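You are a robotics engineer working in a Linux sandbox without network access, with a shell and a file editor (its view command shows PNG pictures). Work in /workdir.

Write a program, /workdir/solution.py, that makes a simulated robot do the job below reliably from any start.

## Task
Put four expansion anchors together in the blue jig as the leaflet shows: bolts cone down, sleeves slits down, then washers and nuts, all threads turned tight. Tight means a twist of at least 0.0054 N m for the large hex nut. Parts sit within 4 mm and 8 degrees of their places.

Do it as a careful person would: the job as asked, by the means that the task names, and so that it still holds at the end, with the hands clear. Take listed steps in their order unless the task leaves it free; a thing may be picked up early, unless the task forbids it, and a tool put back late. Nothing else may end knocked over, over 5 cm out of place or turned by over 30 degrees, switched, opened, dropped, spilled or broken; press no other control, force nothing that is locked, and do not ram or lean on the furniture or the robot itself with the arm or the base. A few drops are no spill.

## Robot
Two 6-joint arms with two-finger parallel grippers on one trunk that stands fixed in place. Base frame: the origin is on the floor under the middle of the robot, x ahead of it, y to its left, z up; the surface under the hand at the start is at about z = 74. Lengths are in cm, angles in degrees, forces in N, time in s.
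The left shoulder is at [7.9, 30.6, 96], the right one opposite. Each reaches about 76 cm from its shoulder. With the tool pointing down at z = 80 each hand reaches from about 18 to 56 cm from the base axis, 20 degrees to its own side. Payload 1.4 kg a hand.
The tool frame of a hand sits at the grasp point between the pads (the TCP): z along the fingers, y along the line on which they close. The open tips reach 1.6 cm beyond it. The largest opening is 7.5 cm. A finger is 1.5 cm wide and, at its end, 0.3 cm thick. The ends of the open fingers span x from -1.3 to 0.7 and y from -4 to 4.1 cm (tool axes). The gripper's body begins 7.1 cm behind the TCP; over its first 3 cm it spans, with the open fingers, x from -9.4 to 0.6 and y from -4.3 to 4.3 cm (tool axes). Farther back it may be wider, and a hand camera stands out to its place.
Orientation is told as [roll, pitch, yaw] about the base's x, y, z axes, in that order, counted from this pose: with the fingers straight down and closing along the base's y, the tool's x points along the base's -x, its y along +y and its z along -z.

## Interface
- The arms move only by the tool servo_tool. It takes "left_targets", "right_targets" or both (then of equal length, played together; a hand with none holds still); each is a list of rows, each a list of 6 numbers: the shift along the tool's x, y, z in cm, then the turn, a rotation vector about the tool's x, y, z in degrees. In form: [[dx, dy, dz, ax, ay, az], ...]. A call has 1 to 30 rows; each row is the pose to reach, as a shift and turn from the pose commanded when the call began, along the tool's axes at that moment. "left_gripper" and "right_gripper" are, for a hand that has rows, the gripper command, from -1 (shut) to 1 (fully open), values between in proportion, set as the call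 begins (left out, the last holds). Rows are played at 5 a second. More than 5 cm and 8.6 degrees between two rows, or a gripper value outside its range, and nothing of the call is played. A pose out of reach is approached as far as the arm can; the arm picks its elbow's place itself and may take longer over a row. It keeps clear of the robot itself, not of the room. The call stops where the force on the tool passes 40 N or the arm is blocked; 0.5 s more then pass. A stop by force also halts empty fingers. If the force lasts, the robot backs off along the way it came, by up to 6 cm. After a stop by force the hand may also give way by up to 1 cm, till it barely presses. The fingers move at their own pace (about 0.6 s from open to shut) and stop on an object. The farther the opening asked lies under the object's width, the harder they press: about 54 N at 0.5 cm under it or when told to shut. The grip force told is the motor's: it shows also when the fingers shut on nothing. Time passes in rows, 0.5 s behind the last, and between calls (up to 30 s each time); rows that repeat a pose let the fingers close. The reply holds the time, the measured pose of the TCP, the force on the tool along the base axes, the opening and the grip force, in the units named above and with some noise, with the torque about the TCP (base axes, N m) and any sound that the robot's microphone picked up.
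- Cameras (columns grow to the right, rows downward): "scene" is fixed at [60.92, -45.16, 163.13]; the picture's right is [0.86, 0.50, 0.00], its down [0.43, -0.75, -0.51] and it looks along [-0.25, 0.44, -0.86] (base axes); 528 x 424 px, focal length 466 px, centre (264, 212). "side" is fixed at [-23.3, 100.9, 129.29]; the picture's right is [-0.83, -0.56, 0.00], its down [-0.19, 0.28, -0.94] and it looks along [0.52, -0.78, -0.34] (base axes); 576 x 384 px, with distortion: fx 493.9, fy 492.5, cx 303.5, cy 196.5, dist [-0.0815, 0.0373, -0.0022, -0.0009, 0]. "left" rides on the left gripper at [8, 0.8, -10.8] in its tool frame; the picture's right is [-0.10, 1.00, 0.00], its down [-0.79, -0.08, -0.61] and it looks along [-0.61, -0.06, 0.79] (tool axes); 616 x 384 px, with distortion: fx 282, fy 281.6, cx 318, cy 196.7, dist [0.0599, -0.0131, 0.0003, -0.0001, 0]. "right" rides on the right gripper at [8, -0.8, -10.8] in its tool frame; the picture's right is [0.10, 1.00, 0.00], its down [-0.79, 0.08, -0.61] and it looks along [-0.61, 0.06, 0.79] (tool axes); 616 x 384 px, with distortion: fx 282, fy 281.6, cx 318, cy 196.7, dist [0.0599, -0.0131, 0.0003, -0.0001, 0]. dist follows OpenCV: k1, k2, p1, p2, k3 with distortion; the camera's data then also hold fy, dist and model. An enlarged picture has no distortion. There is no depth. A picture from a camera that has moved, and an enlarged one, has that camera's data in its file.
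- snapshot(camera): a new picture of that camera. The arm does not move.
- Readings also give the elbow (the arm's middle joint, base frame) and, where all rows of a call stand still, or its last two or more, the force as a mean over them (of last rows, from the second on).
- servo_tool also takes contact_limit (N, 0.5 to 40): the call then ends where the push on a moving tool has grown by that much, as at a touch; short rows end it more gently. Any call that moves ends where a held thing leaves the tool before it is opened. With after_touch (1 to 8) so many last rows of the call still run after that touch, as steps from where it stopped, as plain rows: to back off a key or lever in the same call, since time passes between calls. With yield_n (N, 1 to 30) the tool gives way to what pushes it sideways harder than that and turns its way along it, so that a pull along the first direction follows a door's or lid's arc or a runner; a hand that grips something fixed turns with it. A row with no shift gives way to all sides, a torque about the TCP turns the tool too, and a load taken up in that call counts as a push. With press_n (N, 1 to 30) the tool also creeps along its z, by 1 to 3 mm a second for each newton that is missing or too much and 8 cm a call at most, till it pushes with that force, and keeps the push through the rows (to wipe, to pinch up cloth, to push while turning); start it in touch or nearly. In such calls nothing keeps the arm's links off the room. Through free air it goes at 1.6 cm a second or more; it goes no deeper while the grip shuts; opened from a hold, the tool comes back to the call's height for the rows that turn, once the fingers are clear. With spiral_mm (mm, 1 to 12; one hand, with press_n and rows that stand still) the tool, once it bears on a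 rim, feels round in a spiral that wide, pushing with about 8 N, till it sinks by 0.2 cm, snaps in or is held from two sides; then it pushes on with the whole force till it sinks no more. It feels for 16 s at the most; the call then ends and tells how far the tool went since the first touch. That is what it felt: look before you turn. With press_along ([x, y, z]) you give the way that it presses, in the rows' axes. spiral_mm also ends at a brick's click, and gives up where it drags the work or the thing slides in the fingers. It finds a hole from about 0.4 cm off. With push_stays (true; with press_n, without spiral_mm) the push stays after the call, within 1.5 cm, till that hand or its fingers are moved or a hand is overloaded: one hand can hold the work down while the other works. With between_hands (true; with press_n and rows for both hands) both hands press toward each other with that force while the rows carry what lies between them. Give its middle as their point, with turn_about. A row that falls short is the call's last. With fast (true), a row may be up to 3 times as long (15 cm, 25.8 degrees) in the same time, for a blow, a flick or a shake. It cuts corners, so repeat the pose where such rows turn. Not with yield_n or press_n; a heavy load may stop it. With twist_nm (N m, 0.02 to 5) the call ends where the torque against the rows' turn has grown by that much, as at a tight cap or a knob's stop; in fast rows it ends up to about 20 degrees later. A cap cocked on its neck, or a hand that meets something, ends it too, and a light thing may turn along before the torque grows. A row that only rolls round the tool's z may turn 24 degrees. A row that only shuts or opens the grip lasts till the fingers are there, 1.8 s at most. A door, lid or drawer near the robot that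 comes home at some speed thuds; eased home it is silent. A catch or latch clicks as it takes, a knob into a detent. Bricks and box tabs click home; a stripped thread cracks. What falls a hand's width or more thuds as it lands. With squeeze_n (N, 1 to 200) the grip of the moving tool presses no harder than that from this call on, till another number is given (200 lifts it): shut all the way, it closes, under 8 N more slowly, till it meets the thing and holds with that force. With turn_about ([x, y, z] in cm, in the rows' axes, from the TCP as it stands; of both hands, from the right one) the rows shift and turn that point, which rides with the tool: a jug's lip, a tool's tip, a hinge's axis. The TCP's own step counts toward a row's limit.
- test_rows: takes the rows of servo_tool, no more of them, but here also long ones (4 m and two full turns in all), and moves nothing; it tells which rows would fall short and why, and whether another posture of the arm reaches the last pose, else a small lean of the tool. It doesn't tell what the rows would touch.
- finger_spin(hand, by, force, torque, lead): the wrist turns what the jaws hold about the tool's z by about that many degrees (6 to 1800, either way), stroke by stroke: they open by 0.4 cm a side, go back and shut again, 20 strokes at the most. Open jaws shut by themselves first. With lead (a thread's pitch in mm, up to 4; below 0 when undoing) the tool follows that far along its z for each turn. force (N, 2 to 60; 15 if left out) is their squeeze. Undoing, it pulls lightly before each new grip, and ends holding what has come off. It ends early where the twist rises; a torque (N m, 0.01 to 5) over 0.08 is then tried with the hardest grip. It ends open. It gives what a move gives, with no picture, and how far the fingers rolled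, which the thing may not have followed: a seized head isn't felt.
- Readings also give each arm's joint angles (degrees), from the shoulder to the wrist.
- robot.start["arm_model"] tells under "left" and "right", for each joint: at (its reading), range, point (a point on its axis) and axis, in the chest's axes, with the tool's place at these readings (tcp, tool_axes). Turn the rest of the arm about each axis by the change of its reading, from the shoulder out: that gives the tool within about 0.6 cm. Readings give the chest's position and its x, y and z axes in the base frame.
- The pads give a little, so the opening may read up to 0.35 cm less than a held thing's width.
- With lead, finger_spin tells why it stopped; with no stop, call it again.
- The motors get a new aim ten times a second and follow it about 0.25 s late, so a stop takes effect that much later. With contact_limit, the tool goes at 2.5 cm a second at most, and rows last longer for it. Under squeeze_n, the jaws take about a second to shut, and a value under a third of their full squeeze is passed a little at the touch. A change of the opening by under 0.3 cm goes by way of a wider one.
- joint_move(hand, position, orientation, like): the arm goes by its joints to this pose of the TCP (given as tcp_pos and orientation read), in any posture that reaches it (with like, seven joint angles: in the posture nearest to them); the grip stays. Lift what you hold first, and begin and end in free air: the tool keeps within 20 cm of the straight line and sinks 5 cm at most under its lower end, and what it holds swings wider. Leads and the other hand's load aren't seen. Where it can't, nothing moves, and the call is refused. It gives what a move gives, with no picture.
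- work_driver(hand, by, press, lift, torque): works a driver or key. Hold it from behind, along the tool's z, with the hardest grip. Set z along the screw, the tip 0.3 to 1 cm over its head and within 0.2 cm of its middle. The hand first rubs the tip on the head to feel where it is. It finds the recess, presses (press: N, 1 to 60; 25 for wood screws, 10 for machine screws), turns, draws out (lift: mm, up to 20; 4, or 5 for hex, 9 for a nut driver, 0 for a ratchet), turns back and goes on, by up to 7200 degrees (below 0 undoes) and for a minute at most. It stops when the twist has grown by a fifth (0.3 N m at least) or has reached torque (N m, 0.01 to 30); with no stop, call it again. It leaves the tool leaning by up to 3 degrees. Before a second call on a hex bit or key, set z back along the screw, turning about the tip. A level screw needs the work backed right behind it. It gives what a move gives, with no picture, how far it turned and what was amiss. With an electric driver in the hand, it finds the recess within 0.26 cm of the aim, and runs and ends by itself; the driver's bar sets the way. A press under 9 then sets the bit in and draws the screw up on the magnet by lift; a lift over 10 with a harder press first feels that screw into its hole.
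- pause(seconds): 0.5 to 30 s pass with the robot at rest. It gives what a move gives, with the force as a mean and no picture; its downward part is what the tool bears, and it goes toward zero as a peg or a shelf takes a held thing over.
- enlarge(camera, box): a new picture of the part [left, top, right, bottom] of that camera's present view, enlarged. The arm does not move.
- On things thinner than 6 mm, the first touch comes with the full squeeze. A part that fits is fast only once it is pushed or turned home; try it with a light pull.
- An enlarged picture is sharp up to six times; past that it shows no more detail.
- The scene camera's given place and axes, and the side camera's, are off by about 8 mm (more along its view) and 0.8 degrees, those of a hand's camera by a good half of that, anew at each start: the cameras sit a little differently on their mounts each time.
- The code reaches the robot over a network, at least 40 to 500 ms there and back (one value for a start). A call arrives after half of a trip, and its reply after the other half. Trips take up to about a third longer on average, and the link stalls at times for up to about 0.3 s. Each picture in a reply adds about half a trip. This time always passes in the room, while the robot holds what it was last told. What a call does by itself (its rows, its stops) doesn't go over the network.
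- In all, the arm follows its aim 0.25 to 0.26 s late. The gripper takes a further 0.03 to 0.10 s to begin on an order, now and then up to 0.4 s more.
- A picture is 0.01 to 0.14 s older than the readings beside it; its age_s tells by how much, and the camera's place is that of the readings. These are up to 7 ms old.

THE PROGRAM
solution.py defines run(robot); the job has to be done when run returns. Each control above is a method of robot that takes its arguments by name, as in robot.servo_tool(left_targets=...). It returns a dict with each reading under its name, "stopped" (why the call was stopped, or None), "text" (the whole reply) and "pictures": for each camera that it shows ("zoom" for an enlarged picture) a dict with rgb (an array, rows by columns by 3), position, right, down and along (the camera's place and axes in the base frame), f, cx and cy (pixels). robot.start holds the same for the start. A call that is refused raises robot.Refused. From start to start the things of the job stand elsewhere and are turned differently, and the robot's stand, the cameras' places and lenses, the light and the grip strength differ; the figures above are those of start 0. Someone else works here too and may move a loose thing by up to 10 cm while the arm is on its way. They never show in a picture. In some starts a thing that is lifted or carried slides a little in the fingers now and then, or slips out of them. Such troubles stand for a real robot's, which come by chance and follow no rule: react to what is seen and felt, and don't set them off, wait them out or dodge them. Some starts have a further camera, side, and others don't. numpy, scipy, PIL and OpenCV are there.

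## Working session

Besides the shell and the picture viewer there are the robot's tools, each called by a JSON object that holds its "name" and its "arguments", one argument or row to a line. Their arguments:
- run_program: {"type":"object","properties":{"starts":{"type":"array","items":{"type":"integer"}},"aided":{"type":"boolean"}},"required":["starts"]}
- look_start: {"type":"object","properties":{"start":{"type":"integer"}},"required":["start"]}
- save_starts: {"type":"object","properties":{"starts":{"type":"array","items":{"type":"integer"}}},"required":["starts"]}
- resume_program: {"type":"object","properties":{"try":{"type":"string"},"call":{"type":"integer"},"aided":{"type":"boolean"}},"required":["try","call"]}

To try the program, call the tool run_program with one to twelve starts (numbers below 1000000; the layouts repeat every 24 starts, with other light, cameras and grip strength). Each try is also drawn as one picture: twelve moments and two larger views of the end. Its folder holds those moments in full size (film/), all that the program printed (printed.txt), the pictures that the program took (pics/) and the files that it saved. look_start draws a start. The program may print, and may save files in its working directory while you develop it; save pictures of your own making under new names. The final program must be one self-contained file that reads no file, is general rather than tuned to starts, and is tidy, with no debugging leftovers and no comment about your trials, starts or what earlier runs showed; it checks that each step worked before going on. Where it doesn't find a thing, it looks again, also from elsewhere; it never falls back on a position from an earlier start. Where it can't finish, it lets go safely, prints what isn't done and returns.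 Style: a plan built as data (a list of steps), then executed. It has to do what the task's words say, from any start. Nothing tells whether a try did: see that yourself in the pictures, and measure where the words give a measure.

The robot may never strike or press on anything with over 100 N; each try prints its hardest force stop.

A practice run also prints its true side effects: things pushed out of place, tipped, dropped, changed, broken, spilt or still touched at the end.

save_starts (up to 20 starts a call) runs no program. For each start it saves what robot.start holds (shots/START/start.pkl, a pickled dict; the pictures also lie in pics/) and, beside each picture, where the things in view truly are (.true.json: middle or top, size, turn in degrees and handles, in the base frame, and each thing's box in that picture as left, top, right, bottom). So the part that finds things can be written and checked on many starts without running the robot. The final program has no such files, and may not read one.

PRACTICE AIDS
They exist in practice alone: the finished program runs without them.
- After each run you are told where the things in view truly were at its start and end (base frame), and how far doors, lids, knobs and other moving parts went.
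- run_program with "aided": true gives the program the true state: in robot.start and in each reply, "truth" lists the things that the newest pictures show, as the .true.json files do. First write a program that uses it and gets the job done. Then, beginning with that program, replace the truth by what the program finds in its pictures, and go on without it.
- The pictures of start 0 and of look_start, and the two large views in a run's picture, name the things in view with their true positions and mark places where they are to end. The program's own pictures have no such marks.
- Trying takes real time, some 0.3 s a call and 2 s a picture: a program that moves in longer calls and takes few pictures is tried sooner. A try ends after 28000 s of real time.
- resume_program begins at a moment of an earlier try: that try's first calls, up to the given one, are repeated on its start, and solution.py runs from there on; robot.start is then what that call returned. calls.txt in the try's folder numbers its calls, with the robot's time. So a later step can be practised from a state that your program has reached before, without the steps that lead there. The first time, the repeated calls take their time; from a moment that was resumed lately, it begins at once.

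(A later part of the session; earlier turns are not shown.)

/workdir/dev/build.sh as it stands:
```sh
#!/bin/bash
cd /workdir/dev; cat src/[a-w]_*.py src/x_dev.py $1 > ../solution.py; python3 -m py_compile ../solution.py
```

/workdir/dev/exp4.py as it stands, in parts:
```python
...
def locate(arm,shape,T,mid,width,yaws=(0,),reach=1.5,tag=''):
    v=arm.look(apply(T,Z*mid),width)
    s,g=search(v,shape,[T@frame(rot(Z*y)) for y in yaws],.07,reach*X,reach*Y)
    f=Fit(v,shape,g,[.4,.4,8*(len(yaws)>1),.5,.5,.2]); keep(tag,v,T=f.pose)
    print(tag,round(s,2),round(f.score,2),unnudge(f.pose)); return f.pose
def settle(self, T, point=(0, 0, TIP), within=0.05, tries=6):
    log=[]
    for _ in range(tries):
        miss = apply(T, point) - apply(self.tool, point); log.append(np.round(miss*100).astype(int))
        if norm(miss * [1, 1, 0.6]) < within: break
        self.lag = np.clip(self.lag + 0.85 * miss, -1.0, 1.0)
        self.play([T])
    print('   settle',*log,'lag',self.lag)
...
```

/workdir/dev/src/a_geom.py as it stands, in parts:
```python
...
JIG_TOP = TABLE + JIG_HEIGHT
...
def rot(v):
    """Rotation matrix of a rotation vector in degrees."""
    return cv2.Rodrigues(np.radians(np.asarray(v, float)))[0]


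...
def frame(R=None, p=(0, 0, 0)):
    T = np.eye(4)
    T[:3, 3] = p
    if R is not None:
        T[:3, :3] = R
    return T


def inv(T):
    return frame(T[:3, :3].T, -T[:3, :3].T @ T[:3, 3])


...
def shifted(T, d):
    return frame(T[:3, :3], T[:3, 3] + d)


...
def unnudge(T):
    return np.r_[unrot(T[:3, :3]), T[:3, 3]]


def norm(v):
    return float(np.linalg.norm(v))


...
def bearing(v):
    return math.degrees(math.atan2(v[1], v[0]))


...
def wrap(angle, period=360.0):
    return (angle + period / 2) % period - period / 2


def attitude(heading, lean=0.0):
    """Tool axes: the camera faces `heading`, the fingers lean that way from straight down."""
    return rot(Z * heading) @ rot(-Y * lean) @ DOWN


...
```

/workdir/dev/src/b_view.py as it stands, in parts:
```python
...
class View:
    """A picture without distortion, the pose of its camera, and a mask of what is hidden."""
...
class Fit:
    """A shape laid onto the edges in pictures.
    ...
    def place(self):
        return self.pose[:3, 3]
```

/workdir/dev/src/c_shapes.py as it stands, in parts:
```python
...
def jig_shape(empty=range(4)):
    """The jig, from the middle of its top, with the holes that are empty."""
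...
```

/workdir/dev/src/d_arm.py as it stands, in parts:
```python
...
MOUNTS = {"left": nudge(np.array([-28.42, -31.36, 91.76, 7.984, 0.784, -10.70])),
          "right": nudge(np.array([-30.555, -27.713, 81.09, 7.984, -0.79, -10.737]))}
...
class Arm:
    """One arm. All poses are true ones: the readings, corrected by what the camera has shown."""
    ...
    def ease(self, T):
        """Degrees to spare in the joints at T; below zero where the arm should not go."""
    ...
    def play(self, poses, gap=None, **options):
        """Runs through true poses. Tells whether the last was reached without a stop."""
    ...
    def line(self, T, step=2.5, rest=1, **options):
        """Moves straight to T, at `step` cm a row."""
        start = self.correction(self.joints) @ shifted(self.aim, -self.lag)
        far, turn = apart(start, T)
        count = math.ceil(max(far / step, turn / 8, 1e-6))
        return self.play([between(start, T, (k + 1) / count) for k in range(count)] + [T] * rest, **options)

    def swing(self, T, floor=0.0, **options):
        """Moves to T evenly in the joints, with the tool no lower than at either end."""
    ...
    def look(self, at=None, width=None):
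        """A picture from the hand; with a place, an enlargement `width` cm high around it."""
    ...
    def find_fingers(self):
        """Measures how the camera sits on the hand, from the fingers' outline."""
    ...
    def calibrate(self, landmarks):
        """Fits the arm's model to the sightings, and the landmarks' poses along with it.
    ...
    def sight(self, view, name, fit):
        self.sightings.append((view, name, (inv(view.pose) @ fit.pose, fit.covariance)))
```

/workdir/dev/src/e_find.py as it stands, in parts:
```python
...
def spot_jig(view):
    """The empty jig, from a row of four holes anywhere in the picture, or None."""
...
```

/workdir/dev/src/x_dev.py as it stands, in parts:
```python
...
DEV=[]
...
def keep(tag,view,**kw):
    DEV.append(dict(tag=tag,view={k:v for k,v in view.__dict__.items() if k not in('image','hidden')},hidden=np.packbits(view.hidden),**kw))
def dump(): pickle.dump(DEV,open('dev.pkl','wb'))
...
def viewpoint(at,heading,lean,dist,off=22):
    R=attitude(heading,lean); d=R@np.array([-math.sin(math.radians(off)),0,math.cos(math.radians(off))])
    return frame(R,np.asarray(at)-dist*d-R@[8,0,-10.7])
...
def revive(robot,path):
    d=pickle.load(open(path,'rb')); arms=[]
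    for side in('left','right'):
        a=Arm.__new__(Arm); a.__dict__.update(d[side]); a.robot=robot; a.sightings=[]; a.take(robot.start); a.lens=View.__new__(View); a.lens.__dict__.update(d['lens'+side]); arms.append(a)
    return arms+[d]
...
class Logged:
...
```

View /workdir/dev/m.png

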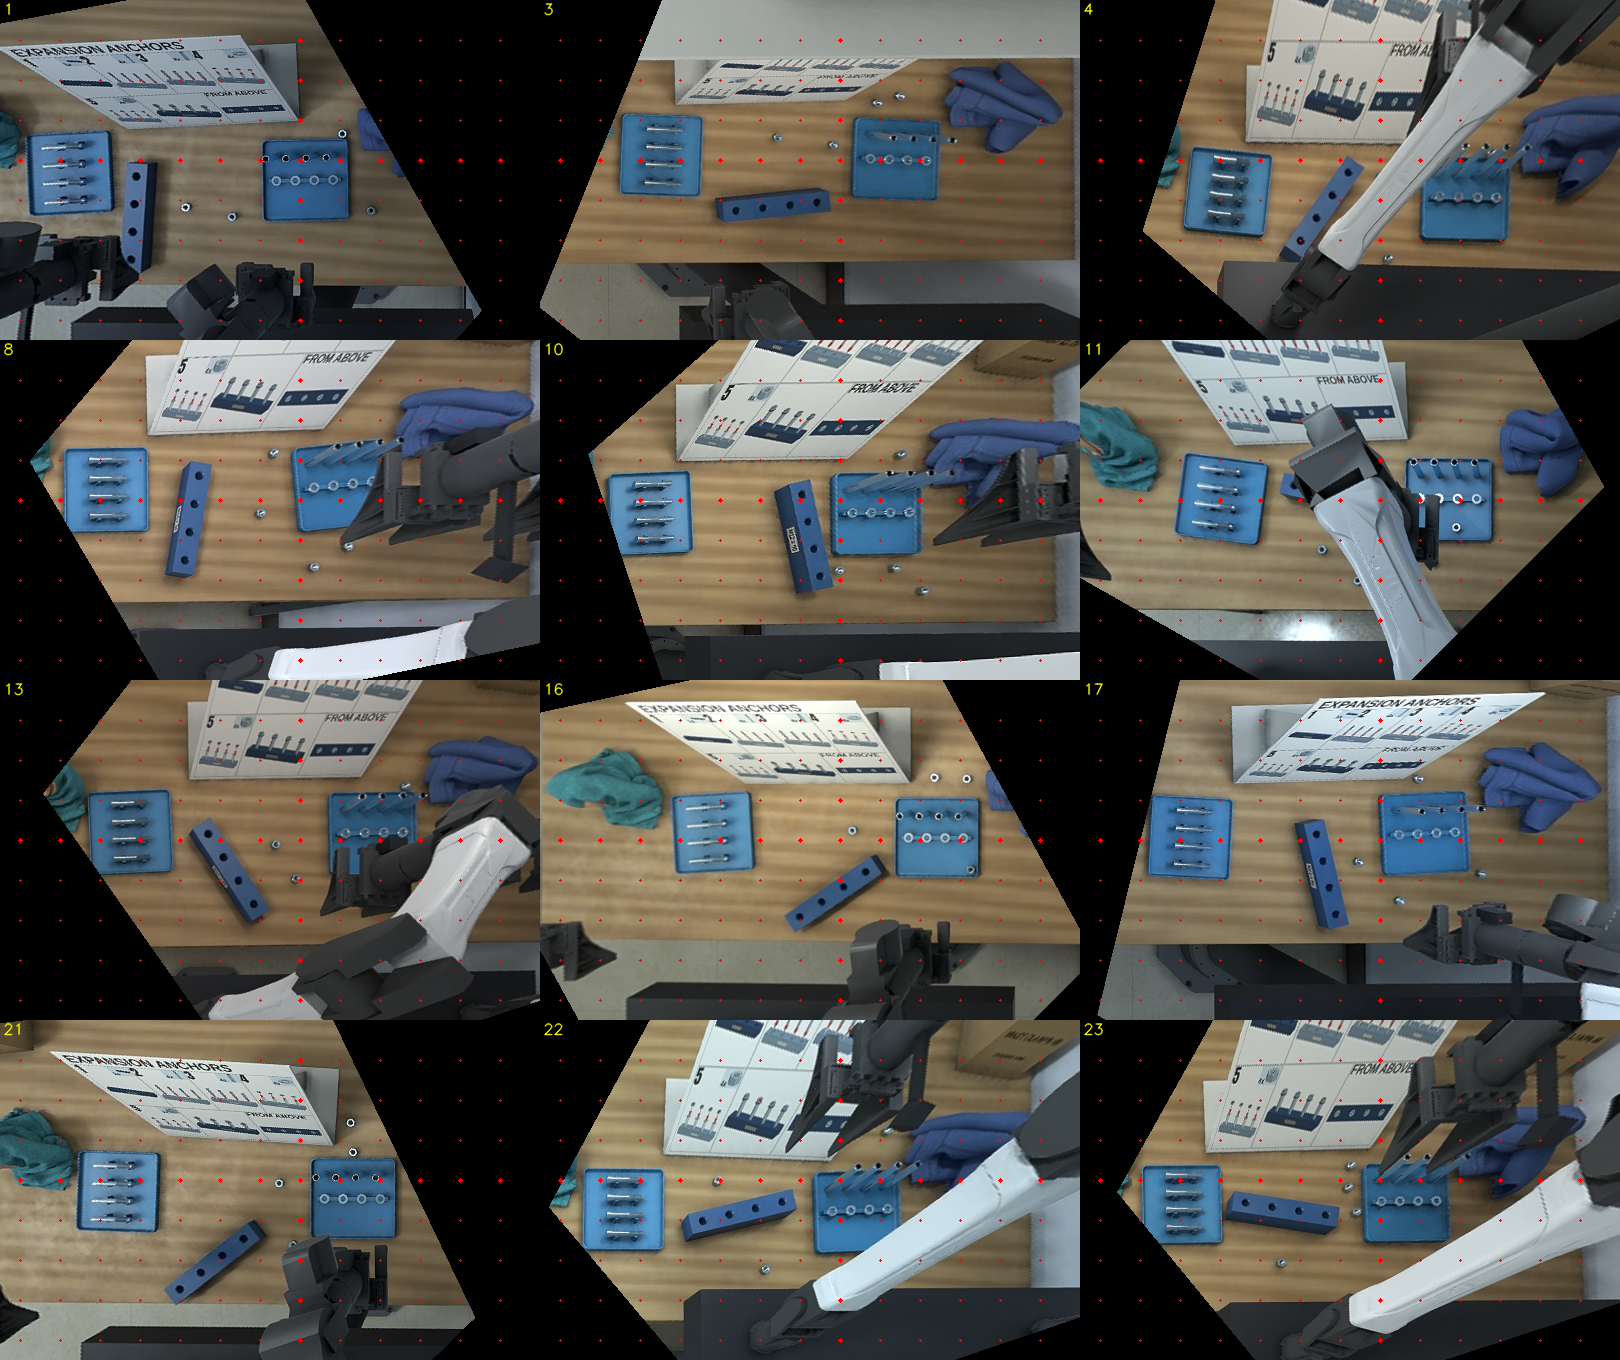

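```bash
cd /workdir; cat > dev/exp6.py <<'E'
def nuts(robot,cam='right'):
    ts=robot.snapshot(camera=cam)['truth']
    d={t['name'][-4:]:t for t in ts if abs(t['centre'][1]+6.4)<2 and t['centre'][2]>76}
    return 'off',np.array(d[' nut']['centre'])-d['sher']['centre'],'boltz',d['bolt']['centre'][2],'tilt',d['bolt']['tilt'],d[' nut']['tilt'],'yaw',d['bolt']['yaw'],d[' nut']['yaw']
def about(T,p,deg): return frame(p=p)@frame(rot(Z*deg))@frame(p=-np.asarray(p))@T
def run(robot):
    robot=Logged(robot,342)
    L,R,d=revive(robot,'/workdir/runs/011_start0/state.pkl'); P,held,top=d['P'],d['held'],d['top']
    try:
        P=about(P,top,45)
        for off,press in[((.4,0),.8),((0,-.3),.8),((.25,0),.8),((0,.2),.8),((0,0),.1),((0,0),.8)]:
            Q=shifted(P,(*off,0)); c=top+(*off,0); print('--',off,press)
            R.line(shifted(Q,Z*.6),1); R.settle(shifted(Q,Z*.6),held[:3,3],within=.07)
            R.line(shifted(Q,-Z*press),.3); print('pressed',round(R.place[2]-P[2,3],2),R.force[2],*nuts(robot))
            R.play([about(shifted(Q,-Z*press),c,-a) for a in list(range(8,121,8))+[120]]); print('turned',round(R.place[2]-P[2,3],2),*nuts(robot))
            Q2=about(Q,c,-120); R.line(shifted(Q2,Z*.8),.3); print('tug',round(R.place[2]-P[2,3],2),*nuts(robot)); keep('tug',R.look(top,4.5))
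            R.play([about(shifted(Q,Z*.8),c,-a) for a in range(112,-17,-8)]); R.line(shifted(Q,Z*1.0)); print('undone',*nuts(robot))
    finally: dump()
E
dev/build.sh exp6.py
```

```text
(no output)
```

{"name": "resume_program", "arguments": {
  "try": "runs/011_start0",
  "call": 342,
  "aided": true
}}

```text
start 0: the program ran to its end; ended at 622 s after 89 calls; force stops 0; side effects: m12 nut is still touched; picture: runs/014_start0/film.png
truly, at the start (base frame, cm): blue anchor jig middle [38.5, 7.4, 75.7], turned 14.0 degrees; large cone bolt middle [40.1, 31.3, 76.0], turned 4.0 degrees; long slit sleeve middle [51.8, -16.1, 77.7], turned -90.0 degrees; large washer middle [45.8, -16.1, 75.4], turned -90.0 degrees; large cone bolt middle [44.6, 31.6, 76.0], turned -176.0 degrees; long slit sleeve middle [51.8, -20.7, 77.7], turned -70.0 degrees; large washer middle [45.8, -20.7, 75.4], turned -90.0 degrees; large cone bolt middle [48.9, 31.9, 76.0], turned 4.0 degrees; long slit sleeve middle [51.8, -25.3, 77.7], turned -50.0 degrees; large washer middle [45.8, -25.3, 75.4], turned -90.0 degrees; large cone bolt middle [53.3, 32.2, 76.0], turned 4.0 degrees; long slit sleeve middle [51.8, -29.9, 77.7], turned -30.0 degrees; large washer middle [45.8, -29.9, 75.4], turned -90.0 degrees; large hex nut middle [43.3, -36.4, 74.5], turned -78.0 degrees; large hex nut middle [35.8, -8.5, 74.5], turned 117.0 degrees; large hex nut middle [34.5, -28.7, 74.5], turned -110.0 degrees
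truly, at the end (base frame, cm): blue anchor jig middle [27.4, 3.4, 75.7], turned -88.0 degrees; large cone bolt middle [27.7, -6.4, 80.2], turned -121.0 degrees; long slit sleeve middle [27.7, -6.4, 80.2], turned -43.0 degrees; large washer middle [27.8, -6.4, 83.6], turned -107.0 degrees; large cone bolt middle [27.5, 0.1, 79.3], turned -129.0 degrees; long slit sleeve middle [27.5, 0.1, 79.3], turned -32.0 degrees; large washer middle [27.6, 0.2, 82.7], turned -114.0 degrees; large cone bolt middle [48.9, 32.0, 76.0], turned 4.0 degrees; long slit sleeve middle [51.8, -25.3, 77.7], turned -50.0 degrees; large washer middle [45.8, -25.3, 75.4], turned -90.0 degrees; large cone bolt middle [53.3, 32.3, 76.0], turned 4.0 degrees; long slit sleeve middle [51.8, -29.9, 77.7], turned -30.0 degrees; large washer middle [45.8, -29.9, 75.4], turned -90.0 degrees; large hex nut middle [43.3, -36.4, 74.5], turned -78.0 degrees; large hex nut middle [30.1, -11.2, 74.5], turned -179.0 degrees; large hex nut middle [27.7, -6.4, 85.0], turned -20.0 degrees
-- (0.4, 0) 0.8
pressed 0.14 5.5 off [0.  0.1 1.6] boltz 79.3 tilt 2 2 yaw -103.0 -20.0
turned -0.03 off [0.  0.1 1.5] boltz 79.3 tilt 2 2 yaw -104.0 -139.0
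tug 0.51 off [0.  0.1 1.5] boltz 79.8 tilt 2 2 yaw -104.0 -139.0
undone off [1.  0.8 2.7] boltz 79.3 tilt 0 0 yaw -102.0 -20.0
-- (0, -0.3) 0.8
pressed 0.12 5.3 off [0.  0.  1.6] boltz 79.3 tilt 0 0 yaw -103.0 -20.0
turned -0.01 off [0.  0.1 1.5] boltz 79.3 tilt 0 0 yaw -103.0 -140.0
tug 0.32 off [0.  0.1 1.6] boltz 79.6 tilt 1 1 yaw -103.0 -140.0
undone off [0.  0.  1.6] boltz 80.0 tilt 0 0 yaw 8.0 -20.0
-- (0.25, 0) 0.8
pressed 0.07 5.6 off [0.1 0.  1.5] boltz 79.3 tilt 2 1 yaw 8.0 -20.0
turned -0.03 off [0.1 0.  1.5] boltz 79.3 tilt 2 2 yaw 8.0 -140.0
tug 0.39 off [0.1 0.  1.5] boltz 79.7 tilt 2 2 yaw 7.0 -140.0
undone off [0.1 0.  1.5] boltz 80.2 tilt 2 2 yaw 30.0 -20.0
-- (0, 0.2) 0.8
pressed 0.06 4.9 off [0.1 0.1 1.5] boltz 79.3 tilt 2 2 yaw 30.0 -20.0
turned -0.05 off [0.1 0.  1.4] boltz 79.3 tilt 2 2 yaw 30.0 -140.0
tug 0.27 off [0.1 0.1 1.4] boltz 79.6 tilt 2 2 yaw 30.0 -140.0
undone off [0.1 0.1 1.5] boltz 80.0 tilt 2 2 yaw 70.0 -20.0
-- (0, 0) 0.1
pressed 0.23 -0.7 off [0.  0.1 1.5] boltz 79.4 tilt 1 1 yaw 70.0 -20.0
turned -0.01 off [0.1 0.1 1.5] boltz 79.3 tilt 1 1 yaw 4.0 -140.0
tug 0.61 off [0.1 0.1 1.5] boltz 79.9 tilt 1 1 yaw 3.0 -140.0
undone off [0.  0.  1.5] boltz 80.4 tilt 1 1 yaw 122.0 -20.0
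-- (0, 0) 0.8
pressed 0.03 4.8 off [0.  0.  1.5] boltz 79.3 tilt 1 1 yaw 122.0 -20.0
turned -0.11 off [0.  0.1 1.4] boltz 79.3 tilt 1 1 yaw 121.0 -140.0
tug 0.39 off [0.1 0.1 1.4] boltz 79.8 tilt 1 1 yaw 121.0 -140.0
undone off [-0.1  0.   1.4] boltz 80.2 tilt 1 1 yaw -121.0 -20.0
```

```bash
cd /workdir; cat > dev/exp7.py <<'E'
def jig_views(arm,jig,name,wanted,shape):
    at=jig[:3,3]; h0=bearing(at-arm.points[0]); far=norm((at-arm.points[0])[:2]); n=0
    for dh,l in[(0,0),(60,0),(-60,0),(0,35),(100,10),(-100,10),(50,35),(-50,35),(25,50),(-25,15),(25,15),(-25,50),(0,55)]:
        for d in(28,36,44):
            T=viewpoint(at,h0+dh,l,d)
            if arm.ease(T)>4 and T[2,3]>86 and T[0,3]<52: break
        else: continue
        arm.swing(T); v=arm.look(); f=spot_jig(v); keep('cal',v,side=arm.side)
        if f is None: print('no jig',dh,l,d); continue
        if abs(wrap(bearing(f.pose[:3,0])-bearing(jig[:3,0])))>90:
            f=Fit(v,jig_shape(),f.pose@frame(rot(Z*180)),[3,2,2,.5,.5,.5],(2,2))
        arm.sight(v,name,f); n+=1
        if n>=wanted: break
    return n
def run(robot):
    t0=time.time(); robot=Logged(robot)
    L,R=Arm(robot,'left'),Arm(robot,'right')
    try:
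        for a in(L,R): print('fingers',round(a.find_fingers(),2),unnudge(inv(MOUNTS[a.side])@a.mount))
        R.swing(frame(attitude(-20),(28,-36,98)))
        jig=None
        for x,y,l in[(38,20,0),(38,42,0),(54,42,10),(54,12,10)]:
            L.swing(viewpoint((x,y,74),0,l,35)); v=L.look(); keep('survey',v,side='left')
            f=spot_jig(v); print('spot',f and round(f.score,2))
            if f and jig is None: jig=frame(rot(Z*bearing(f.pose[:3,0])),(*f.place[:2],JIG_TOP))
        print(jig_views(L,jig,'jig',6,None))
        jig=L.calibrate({'jig':(jig,10,3)})['jig']; print(L.errors,unnudge(jig),abs(L.misses).max(0))
        L.swing(frame(attitude(20),(28,40,98)))
        print(jig_views(R,jig,'jig',4,None))
        R.calibrate({'jig':(jig,.2,.1)}); print(R.errors,abs(R.misses).max(0))
        for x,y,l in[(36,0,0),(56,-5,10),(56,-25,10),(36,-25,0)]:
            R.swing(viewpoint((x,y,74),0,l,35)); keep('survey',R.look(),side='right')
        for d in DEV:
            a=L if d['side']=='left' else R; v=View.__new__(View); v.__dict__=d['view']; a.locate(v)
        DEV[0]['jig']=jig; print('real',time.time()-t0,time.process_time())
    finally: dump()
E
dev/build.sh exp7.py
```

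```text
(no output)
```

{"name": "run_program", "arguments": {
  "starts": [1,3,11,16,17,22],
  "aided": true
}}

```text
start 1: the program crashed; ended at 76 s after 36 calls; force stops 0; side effects: none; picture: runs/015_start1/film.png
truly, at the start (base frame, cm): blue anchor jig middle [36.3, 37.2, 75.7], turned 177.0 degrees; large cone bolt middle [39.8, 54.5, 76.0], turned 3.0 degrees; long slit sleeve middle [51.0, 4.4, 77.7], turned -88.0 degrees; large washer middle [45.0, 4.2, 75.4], turned -88.0 degrees; large cone bolt middle [44.3, 54.8, 76.0], turned -176.0 degrees; long slit sleeve middle [51.2, -0.2, 77.7], turned -68.0 degrees; large washer middle [45.2, -0.4, 75.4], turned -88.0 degrees; large cone bolt middle [48.6, 55.0, 76.0], turned 3.0 degrees; long slit sleeve middle [51.3, -4.8, 77.7], turned -48.0 degrees; large washer middle [45.3, -5.0, 75.4], turned -88.0 degrees; large cone bolt middle [52.9, 55.3, 76.0], turned 3.0 degrees; long slit sleeve middle [51.4, -9.4, 77.7], turned -28.0 degrees; large washer middle [45.4, -9.6, 75.4], turned -88.0 degrees; large hex nut middle [38.3, 26.6, 74.5], turned -14.0 degrees; large hex nut middle [36.0, 15.3, 74.5], turned 28.0 degrees; large hex nut middle [37.8, -18.8, 74.5], turned 173.0 degrees
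truly, at the end (base frame, cm): blue anchor jig middle [36.3, 37.2, 75.7], turned 177.0 degrees; large cone bolt middle [39.8, 54.5, 76.0], turned 3.0 degrees; long slit sleeve middle [51.0, 4.4, 77.7], turned -88.0 degrees; large washer middle [45.0, 4.2, 75.4], turned -88.0 degrees; large cone bolt middle [44.3, 54.8, 76.0], turned -176.0 degrees; long slit sleeve middle [51.2, -0.2, 77.7], turned -68.0 degrees; large washer middle [45.2, -0.4, 75.4], turned -88.0 degrees; large cone bolt middle [48.6, 55.0, 76.0], turned 3.0 degrees; long slit sleeve middle [51.3, -4.8, 77.7], turned -48.0 degrees; large washer middle [45.3, -5.0, 75.4], turned -88.0 degrees; large cone bolt middle [52.9, 55.3, 76.0], turned 3.0 degrees; long slit sleeve middle [51.4, -9.4, 77.7], turned -28.0 degrees; large washer middle [45.4, -9.6, 75.4], turned -88.0 degrees; large hex nut middle [38.3, 26.6, 74.5], turned -14.0 degrees; large hex nut middle [36.0, 15.3, 74.5], turned 28.0 degrees; large hex nut middle [37.8, -18.8, 74.5], turned 173.0 degrees
fingers 0.98 [-0.03 -0.03 -0.09 -0.21 -0.9   1.18]
fingers 0.98 [-0.03  0.11  0.09  0.14 -0.02 -0.51]
spot None
spot 0.94
spot None
spot None
no jig 0 0 28
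6
[-0.45  0.62  0.42  1.2  -1.94 -0.82 -0.06 -0.01  0.15  0.08 -0.32  0.    0.01  0.01  0.17 -0.06  0.41  0.07] [ 0.    0.   -2.79 35.6  37.11 77.4 ] [1.37 1.33 1.18 0.81 0.98 0.72]
no jig 25 50 36
1
[-0.48  0.04  0.22  3.78  0.28 -2.27  0.01  0.02  0.15 -0.01 -0.01 -0.    0.07  0.06  0.09 -0.01  0.06 -0.02] [0.77 0.46 0.1  0.04 0.03 0.04]
Traceback (most recent call last):
  File "solution.py", line 825, in run
    R.swing(viewpoint((x,y,74),0,l,35)); keep('survey',R.look(),side='right')
    ~~~~~~~^^^^^^^^^^^^^^^^^^^^^^^^^^^^
  File "solution.py", line 585, in swing
    raise Trouble(f"the {self.side} hand does not reach {np.round(T[:3, 3], 1)}")
<run_path>.Trouble: the right hand does not reach [47.2 -5.  94.5]

start 3: the program crashed; ended at 95 s after 39 calls; force stops 0; side effects: none; picture: runs/015_start3/film.png
truly, at the start (base frame, cm): blue anchor jig middle [38.9, 18.4, 75.7], turned -84.0 degrees; large cone bolt middle [44.3, 45.5, 76.0], turned -3.0 degrees; long slit sleeve middle [56.0, -6.5, 77.7], turned -93.0 degrees; large washer middle [50.0, -6.2, 75.4], turned -93.0 degrees; large cone bolt middle [48.9, 45.3, 76.0], turned 178.0 degrees; long slit sleeve middle [55.8, -11.0, 77.7], turned -73.0 degrees; large washer middle [49.8, -10.8, 75.4], turned -93.0 degrees; large cone bolt middle [53.1, 45.1, 76.0], turned -3.0 degrees; long slit sleeve middle [55.6, -15.6, 77.7], turned -53.0 degrees; large washer middle [49.6, -15.4, 75.4], turned -93.0 degrees; large cone bolt middle [57.5, 44.9, 76.0], turned -3.0 degrees; long slit sleeve middle [55.3, -20.2, 77.7], turned -33.0 degrees; large washer middle [49.4, -20.0, 75.4], turned -93.0 degrees; large hex nut middle [55.1, 16.1, 74.5], turned 13.0 degrees; large hex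 nut middle [63.6, -8.8, 74.5], turned 146.0 degrees; large hex nut middle [53.2, 2.2, 74.5], turned 26.0 degrees
truly, at the end (base frame, cm): blue anchor jig middle [38.9, 18.4, 75.7], turned -84.0 degrees; large cone bolt middle [44.3, 45.5, 76.0], turned -3.0 degrees; long slit sleeve middle [56.0, -6.5, 77.7], turned -93.0 degrees; large washer middle [50.0, -6.2, 75.4], turned -93.0 degrees; large cone bolt middle [48.9, 45.3, 76.0], turned 178.0 degrees; long slit sleeve middle [55.8, -11.0, 77.7], turned -73.0 degrees; large washer middle [49.8, -10.8, 75.4], turned -93.0 degrees; large cone bolt middle [53.1, 45.1, 76.0], turned -3.0 degrees; long slit sleeve middle [55.6, -15.6, 77.7], turned -53.0 degrees; large washer middle [49.6, -15.4, 75.4], turned -93.0 degrees; large cone bolt middle [57.5, 44.9, 76.0], turned -3.0 degrees; long slit sleeve middle [55.3, -20.2, 77.7], turned -33.0 degrees; large washer middle [49.4, -20.0, 75.4], turned -93.0 degrees; large hex nut middle [55.1, 16.1, 74.5], turned 13.0 degrees; large hex nut middle [63.6, -8.8, 74.5], turned 146.0 degrees; large hex nut middle [53.2, 2.2, 74.5], turned 26.0 degrees
fingers 1.0 [-0.09  0.06  0.14  0.14  0.02 -0.45]
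fingers 0.99 [-0.05 -0.06 -0.25  0.21  0.28 -0.28]
spot 0.92
spot 0.9
spot None
spot None
no jig -60 0 28
no jig 100 10 28
6
[ 0.07  0.51  0.18 -0.74 -0.35  1.31 -0.02 -0.07  0.35  0.18 -0.74 -0.   -0.01  0.   -0.04 -0.24  0.25 -0.01] [  0.     0.   -84.88  39.39  18.13  77.4 ] [1.17 1.47 1.49 1.57 1.24 0.49]
no jig 25 50 36
2
[-1.38 -0.42  0.48  0.87 -0.62  2.94  0.02  0.07  0.44 -0.14  0.05 -0.    0.21 -0.01  0.21 -0.18  0.2   0.05] [2.26 0.92 0.24 0.26 0.95 0.07]
Traceback (most recent call last):
  File "solution.py", line 825, in run
    R.swing(viewpoint((x,y,74),0,l,35)); keep('survey',R.look(),side='right')
    ~~~~~~~^^^^^^^^^^^^^^^^^^^^^^^^^^^^
  File "solution.py", line 585, in swing
    raise Trouble(f"the {self.side} hand does not reach {np.round(T[:3, 3], 1)}")
<run_path>.Trouble: the right hand does not reach [47.2 -5.  94.5]

start 11: the program crashed; ended at 65 s after 38 calls; force stops 0; side effects: none; picture: runs/015_start11/film.png
truly, at the start (base frame, cm): blue anchor jig middle [50.7, 8.2, 75.7], turned 78.0 degrees; large cone bolt middle [43.9, 37.7, 76.0], turned -7.0 degrees; long slit sleeve middle [56.8, -11.1, 77.7], turned -90.0 degrees; large washer middle [50.8, -11.1, 75.4], turned -90.0 degrees; large cone bolt middle [48.4, 37.2, 76.0], turned 173.0 degrees; long slit sleeve middle [56.8, -15.7, 77.7], turned -70.0 degrees; large washer middle [50.8, -15.7, 75.4], turned -90.0 degrees; large cone bolt middle [52.6, 36.7, 76.0], turned -7.0 degrees; long slit sleeve middle [56.8, -20.3, 77.7], turned -50.0 degrees; large washer middle [50.8, -20.3, 75.4], turned -90.0 degrees; large cone bolt middle [57.0, 36.1, 76.0], turned -7.0 degrees; long slit sleeve middle [56.8, -24.9, 77.7], turned -30.0 degrees; large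 washer middle [50.8, -24.9, 75.4], turned -90.0 degrees; large hex nut middle [30.9, 3.9, 74.5], turned -122.0 degrees; large hex nut middle [35.6, -14.4, 74.5], turned 101.0 degrees; large hex nut middle [38.4, 12.6, 74.5], turned 92.0 degrees
truly, at the end (base frame, cm): blue anchor jig middle [50.7, 8.2, 75.7], turned 78.0 degrees; large cone bolt middle [43.9, 37.7, 76.0], turned -7.0 degrees; long slit sleeve middle [56.8, -11.1, 77.7], turned -90.0 degrees; large washer middle [50.8, -11.1, 75.4], turned -90.0 degrees; large cone bolt middle [48.4, 37.2, 76.0], turned 173.0 degrees; long slit sleeve middle [56.8, -15.7, 77.7], turned -70.0 degrees; large washer middle [50.8, -15.7, 75.4], turned -90.0 degrees; large cone bolt middle [52.6, 36.7, 76.0], turned -7.0 degrees; long slit sleeve middle [56.8, -20.3, 77.7], turned -50.0 degrees; large washer middle [50.8, -20.3, 75.4], turned -90.0 degrees; large cone bolt middle [57.0, 36.1, 76.0], turned -7.0 degrees; long slit sleeve middle [56.8, -24.9, 77.7], turned -30.0 degrees; large washer middle [50.8, -24.9, 75.4], turned -90.0 degrees; large hex nut middle [30.9, 3.9, 74.5], turned -122.0 degrees; large hex nut middle [35.6, -14.4, 74.5], turned 101.0 degrees; large hex nut middle [38.4, 12.6, 74.5], turned 92.0 degrees
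fingers 0.99 [-0.11  0.01 -0.16 -0.13 -0.12 -0.08]
fingers 0.95 [-0.07 -0.02 -0.   -0.58 -0.17 -0.3 ]
spot None
spot None
spot None
spot 0.86
no jig -25 50 36
5
[ 0.16 -0.21  0.59 -3.18  0.92 -0.79  0.   -0.12  0.3   0.37 -0.17 -0.   -0.02  0.01  0.2  -0.07  0.03  0.01] [ 0.    0.   77.26 52.25  8.15 77.4 ] [2.21 1.   0.99 1.28 0.78 0.61]
no jig 25 50 36
no jig -25 50 36
no jig 0 55 44
2
[-0.19 -1.19  0.06 -3.37 -0.15  1.03  0.08  0.01  0.07 -0.05  0.08 -0.   -0.25 -0.18 -0.02  0.05  0.15  0.03] [0.42 0.53 0.16 0.39 0.36 0.1 ]
Traceback (most recent call last):
  File "solution.py", line 825, in run
    R.swing(viewpoint((x,y,74),0,l,35)); keep('survey',R.look(),side='right')
    ~~~~~~~^^^^^^^^^^^^^^^^^^^^^^^^^^^^
  File "solution.py", line 585, in swing
    raise Trouble(f"the {self.side} hand does not reach {np.round(T[:3, 3], 1)}")
<run_path>.Trouble: the right hand does not reach [47.2 -5.  94.5]

start 16: the program crashed; ended at 111 s after 52 calls; force stops 0; side effects: none; picture: runs/015_start16/film.png
truly, at the start (base frame, cm): blue anchor jig middle [37.0, 1.9, 75.7], turned 125.0 degrees; large cone bolt middle [45.0, 33.8, 76.0], turned 4.0 degrees; long slit sleeve middle [56.8, -16.1, 77.7], turned -90.0 degrees; large washer middle [50.8, -16.1, 75.4], turned -90.0 degrees; large cone bolt middle [49.5, 34.1, 76.0], turned -176.0 degrees; long slit sleeve middle [56.8, -20.7, 77.7], turned -70.0 degrees; large washer middle [50.8, -20.7, 75.4], turned -90.0 degrees; large cone bolt middle [53.8, 34.3, 76.0], turned 4.0 degrees; long slit sleeve middle [56.8, -25.3, 77.7], turned -50.0 degrees; large washer middle [50.8, -25.3, 75.4], turned -90.0 degrees; large cone bolt middle [58.2, 34.6, 76.0], turned 4.0 degrees; long slit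 sleeve middle [56.8, -29.9, 77.7], turned -30.0 degrees; large washer middle [50.8, -29.9, 75.4], turned -90.0 degrees; large hex nut middle [52.4, -1.6, 74.5], turned -42.0 degrees; large hex nut middle [65.9, -22.4, 74.5], turned 86.0 degrees; large hex nut middle [42.8, -31.7, 74.9], turned 51.0 degrees
truly, at the end (base frame, cm): blue anchor jig middle [37.0, 1.9, 75.7], turned 125.0 degrees; large cone bolt middle [45.0, 33.8, 76.0], turned 4.0 degrees; long slit sleeve middle [56.8, -16.1, 77.7], turned -90.0 degrees; large washer middle [50.8, -16.1, 75.4], turned -90.0 degrees; large cone bolt middle [49.5, 34.1, 76.0], turned -176.0 degrees; long slit sleeve middle [56.8, -20.7, 77.7], turned -70.0 degrees; large washer middle [50.8, -20.7, 75.4], turned -90.0 degrees; large cone bolt middle [53.8, 34.3, 76.0], turned 4.0 degrees; long slit sleeve middle [56.8, -25.3, 77.7], turned -50.0 degrees; large washer middle [50.8, -25.3, 75.4], turned -90.0 degrees; large cone bolt middle [58.2, 34.6, 76.0], turned 4.0 degrees; long slit sleeve middle [56.8, -29.9, 77.7], turned -30.0 degrees; large washer middle [50.8, -29.9, 75.4], turned -90.0 degrees; large hex nut middle [52.4, -1.6, 74.5], turned -42.0 degrees; large hex nut middle [65.9, -22.4, 74.5], turned 86.0 degrees; large hex nut middle [42.8, -31.7, 74.9], turned 51.0 degrees
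fingers 0.97 [ 0.01 -0.04 -0.15  0.23 -0.39  0.36]
fingers 0.98 [-0.18 -0.01  0.04 -0.17  0.19  0.38]
spot 0.94
spot None
spot None
spot None
no jig 0 0 28
no jig 60 0 28
no jig -60 0 28
no jig 100 10 28
no jig 25 15 28
no jig -25 50 36
4
[-0.19  0.02  0.04  0.77 -0.53  0.94  0.02  0.19  0.41  0.39 -0.34  0.    0.01 -0.    0.3   0.15  0.31 -0.01] [  0.     0.   -55.97  36.17   1.63  77.4 ] [1.35 0.76 0.95 0.5  2.01 0.82]
no jig 0 0 28
no jig 60 0 28
no jig -60 0 28
4
[ 0.25 -1.1   0.81 -3.51  1.6  -1.2   0.04  0.09  0.22 -0.21 -0.61  0.   -1.96 -0.05 -0.03  0.35  0.12 -0.04] [0.95 1.03 1.09 2.09 0.79 0.63]
Traceback (most recent call last):
  File "solution.py", line 825, in run
    R.swing(viewpoint((x,y,74),0,l,35)); keep('survey',R.look(),side='right')
    ~~~~~~~^^^^^^^^^^^^^^^^^^^^^^^^^^^^
  File "solution.py", line 585, in swing
    raise Trouble(f"the {self.side} hand does not reach {np.round(T[:3, 3], 1)}")
<run_path>.Trouble: the right hand does not reach [47.2 -5.  94.5]

start 17: the program crashed; ended at 88 s after 41 calls; force stops 0; side effects: none; picture: runs/015_start17/film.png
truly, at the start (base frame, cm): blue anchor jig middle [41.7, 14.8, 75.7], turned -167.0 degrees; large cone bolt middle [43.9, 46.7, 76.0], turned -3.0 degrees; long slit sleeve middle [56.9, -4.5, 77.7], turned -87.0 degrees; large washer middle [51.0, -4.8, 75.4], turned -87.0 degrees; large cone bolt middle [48.4, 46.5, 76.0], turned 177.0 degrees; long slit sleeve middle [57.2, -9.1, 77.7], turned -67.0 degrees; large washer middle [51.2, -9.4, 75.4], turned -87.0 degrees; large cone bolt middle [52.7, 46.2, 76.0], turned -3.0 degrees; long slit sleeve middle [57.4, -13.7, 77.7], turned -47.0 degrees; large washer middle [51.4, -14.0, 75.4], turned -87.0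 degrees; large cone bolt middle [57.1, 46.0, 76.0], turned -3.0 degrees; long slit sleeve middle [57.6, -18.3, 77.7], turned -27.0 degrees; large washer middle [51.6, -18.6, 75.4], turned -87.0 degrees; large hex nut middle [41.1, -26.0, 74.5], turned -35.0 degrees; large hex nut middle [44.2, 4.5, 74.5], turned 138.0 degrees; large hex nut middle [64.7, -10.6, 74.5], turned 16.0 degrees
truly, at the end (base frame, cm): blue anchor jig middle [41.7, 14.8, 75.7], turned -167.0 degrees; large cone bolt middle [43.9, 46.7, 76.0], turned -3.0 degrees; long slit sleeve middle [56.9, -4.5, 77.7], turned -87.0 degrees; large washer middle [51.0, -4.8, 75.4], turned -87.0 degrees; large cone bolt middle [48.4, 46.5, 76.0], turned 177.0 degrees; long slit sleeve middle [57.2, -9.1, 77.7], turned -67.0 degrees; large washer middle [51.2, -9.4, 75.4], turned -87.0 degrees; large cone bolt middle [52.7, 46.2, 76.0], turned -3.0 degrees; long slit sleeve middle [57.4, -13.7, 77.7], turned -47.0 degrees; large washer middle [51.4, -14.0, 75.4], turned -87.0 degrees; large cone bolt middle [57.1, 46.0, 76.0], turned -3.0 degrees; long slit sleeve middle [57.6, -18.3, 77.7], turned -27.0 degrees; large washer middle [51.6, -18.6, 75.4], turned -87.0 degrees; large hex nut middle [41.1, -26.0, 74.5], turned -35.0 degrees; large hex nut middle [44.2, 4.5, 74.5], turned 138.0 degrees; large hex nut middle [64.7, -10.6, 74.5], turned 16.0 degrees
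fingers 1.0 [-0.13 -0.02 -0.11  0.1  -0.49 -0.59]
fingers 0.98 [-0.04 -0.05 -0.2   0.2  -0.15 -0.89]
spot 0.87
spot 0.88
spot None
spot None
no jig 60 0 28
6
[ 0.88  0.2   0.77  1.77  3.98  2.22 -0.02 -0.01  0.23  0.2  -0.16 -0.    0.01 -0.02  0.26  0.02  0.27 -0.06] [ 0.    0.   12.5  40.68 15.1  77.4 ] [3.83 1.39 1.01 1.4  1.72 1.07]
no jig 25 50 36
4
[-0.27 -0.17 -0.77 -0.38 -1.65 -0.4   0.    0.08 -0.03 -0.46  0.06 -0.   -1.27 -0.16 -0.03  0.25  0.34 -0.06] [0.75 1.39 0.72 0.82 1.   0.52]
Traceback (most recent call last):
  File "solution.py", line 825, in run
    R.swing(viewpoint((x,y,74),0,l,35)); keep('survey',R.look(),side='right')
    ~~~~~~~^^^^^^^^^^^^^^^^^^^^^^^^^^^^
  File "solution.py", line 585, in swing
    raise Trouble(f"the {self.side} hand does not reach {np.round(T[:3, 3], 1)}")
<run_path>.Trouble: the right hand does not reach [47.2 -5.  94.5]

start 22: the program crashed; ended at 79 s after 39 calls; force stops 0; side effects: none; picture: runs/015_start22/film.png
truly, at the start (base frame, cm): blue anchor jig middle [38.8, 27.7, 75.7], turned 103.0 degrees; large cone bolt middle [34.5, 55.8, 76.0], turned -1.0 degrees; long slit sleeve middle [46.2, 4.1, 77.7], turned -88.0 degrees; large washer middle [40.2, 3.8, 75.4], turned -88.0 degrees; large cone bolt middle [39.0, 55.7, 76.0], turned 179.0 degrees; long slit sleeve middle [46.4, -0.5, 77.7], turned -68.0 degrees; large washer middle [40.4, -0.7, 75.4], turned -88.0 degrees; large cone bolt middle [43.3, 55.7, 76.0], turned -1.0 degrees; long slit sleeve middle [46.5, -5.1, 77.7], turned -48.0 degrees; large washer middle [40.5, -5.3, 75.4], turned -88.0 degrees; large cone bolt middle [47.7, 55.6, 76.0], turned -1.0 degrees; long slit sleeve middle [46.7, -9.7, 77.7], turned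 -28.0 degrees; large washer middle [40.7, -9.9, 75.4], turned -88.0 degrees; large hex nut middle [48.4, 31.8, 74.5], turned 50.0 degrees; large hex nut middle [24.2, -9.1, 74.5], turned 64.0 degrees; large hex nut middle [26.2, 19.9, 74.5], turned -110.0 degrees
truly, at the end (base frame, cm): blue anchor jig middle [38.8, 27.7, 75.7], turned 103.0 degrees; large cone bolt middle [34.5, 55.8, 76.0], turned -1.0 degrees; long slit sleeve middle [46.2, 4.1, 77.7], turned -88.0 degrees; large washer middle [40.2, 3.8, 75.4], turned -88.0 degrees; large cone bolt middle [39.0, 55.7, 76.0], turned 179.0 degrees; long slit sleeve middle [46.4, -0.5, 77.7], turned -68.0 degrees; large washer middle [40.4, -0.7, 75.4], turned -88.0 degrees; large cone bolt middle [43.3, 55.7, 76.0], turned -1.0 degrees; long slit sleeve middle [46.5, -5.1, 77.7], turned -48.0 degrees; large washer middle [40.5, -5.3, 75.4], turned -88.0 degrees; large cone bolt middle [47.7, 55.6, 76.0], turned -1.0 degrees; long slit sleeve middle [46.7, -9.7, 77.7], turned -28.0 degrees; large washer middle [40.7, -9.9, 75.4], turned -88.0 degrees; large hex nut middle [48.4, 31.8, 74.5], turned 50.0 degrees; large hex nut middle [26.2, 19.9, 74.5], turned -110.0 degrees; large hex nut middle [60.9, -10.9, 74.5], turned -49.0 degrees
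fingers 0.94 [-0.03  0.1   0.5  -0.14  0.14  0.43]
fingers 0.97 [-0.07 -0.03 -0.09 -0.02  0.17 -1.02]
spot 0.94
spot 0.88
spot None
spot None
no jig 60 0 28
no jig -60 0 28
no jig 100 10 28
6
[ 0.23  0.09  0.32 -0.14  1.84 -2.76 -0.   -0.07  0.43  0.09 -0.52 -0.   -0.01 -0.01 -0.07 -0.21 -0.09  0.01] [  0.     0.   -76.68  39.01  28.22  77.4 ] [1.6  1.29 1.06 2.19 1.47 0.43]
no jig 25 50 36
1
[-0.14  0.05  0.32 -0.34  0.21  0.82  0.01  0.03 -0.02  0.    0.   -0.   -0.02 -0.02 -0.02  0.   -0.01  0.01] [0.08 0.01 0.03 0.01 0.02 0.01]
Traceback (most recent call last):
  File "solution.py", line 825, in run
    R.swing(viewpoint((x,y,74),0,l,35)); keep('survey',R.look(),side='right')
    ~~~~~~~^^^^^^^^^^^^^^^^^^^^^^^^^^^^
  File "solution.py", line 585, in swing
    raise Trouble(f"the {self.side} hand does not reach {np.round(T[:3, 3], 1)}")
<run_path>.Trouble: the right hand does not reach [47.2 -5.  94.5]
```

```bash
cd /workdir; ls runs | tail -7
```

```text
014_start0
015_start1
015_start11
015_start16
015_start17
015_start22
015_start3
```

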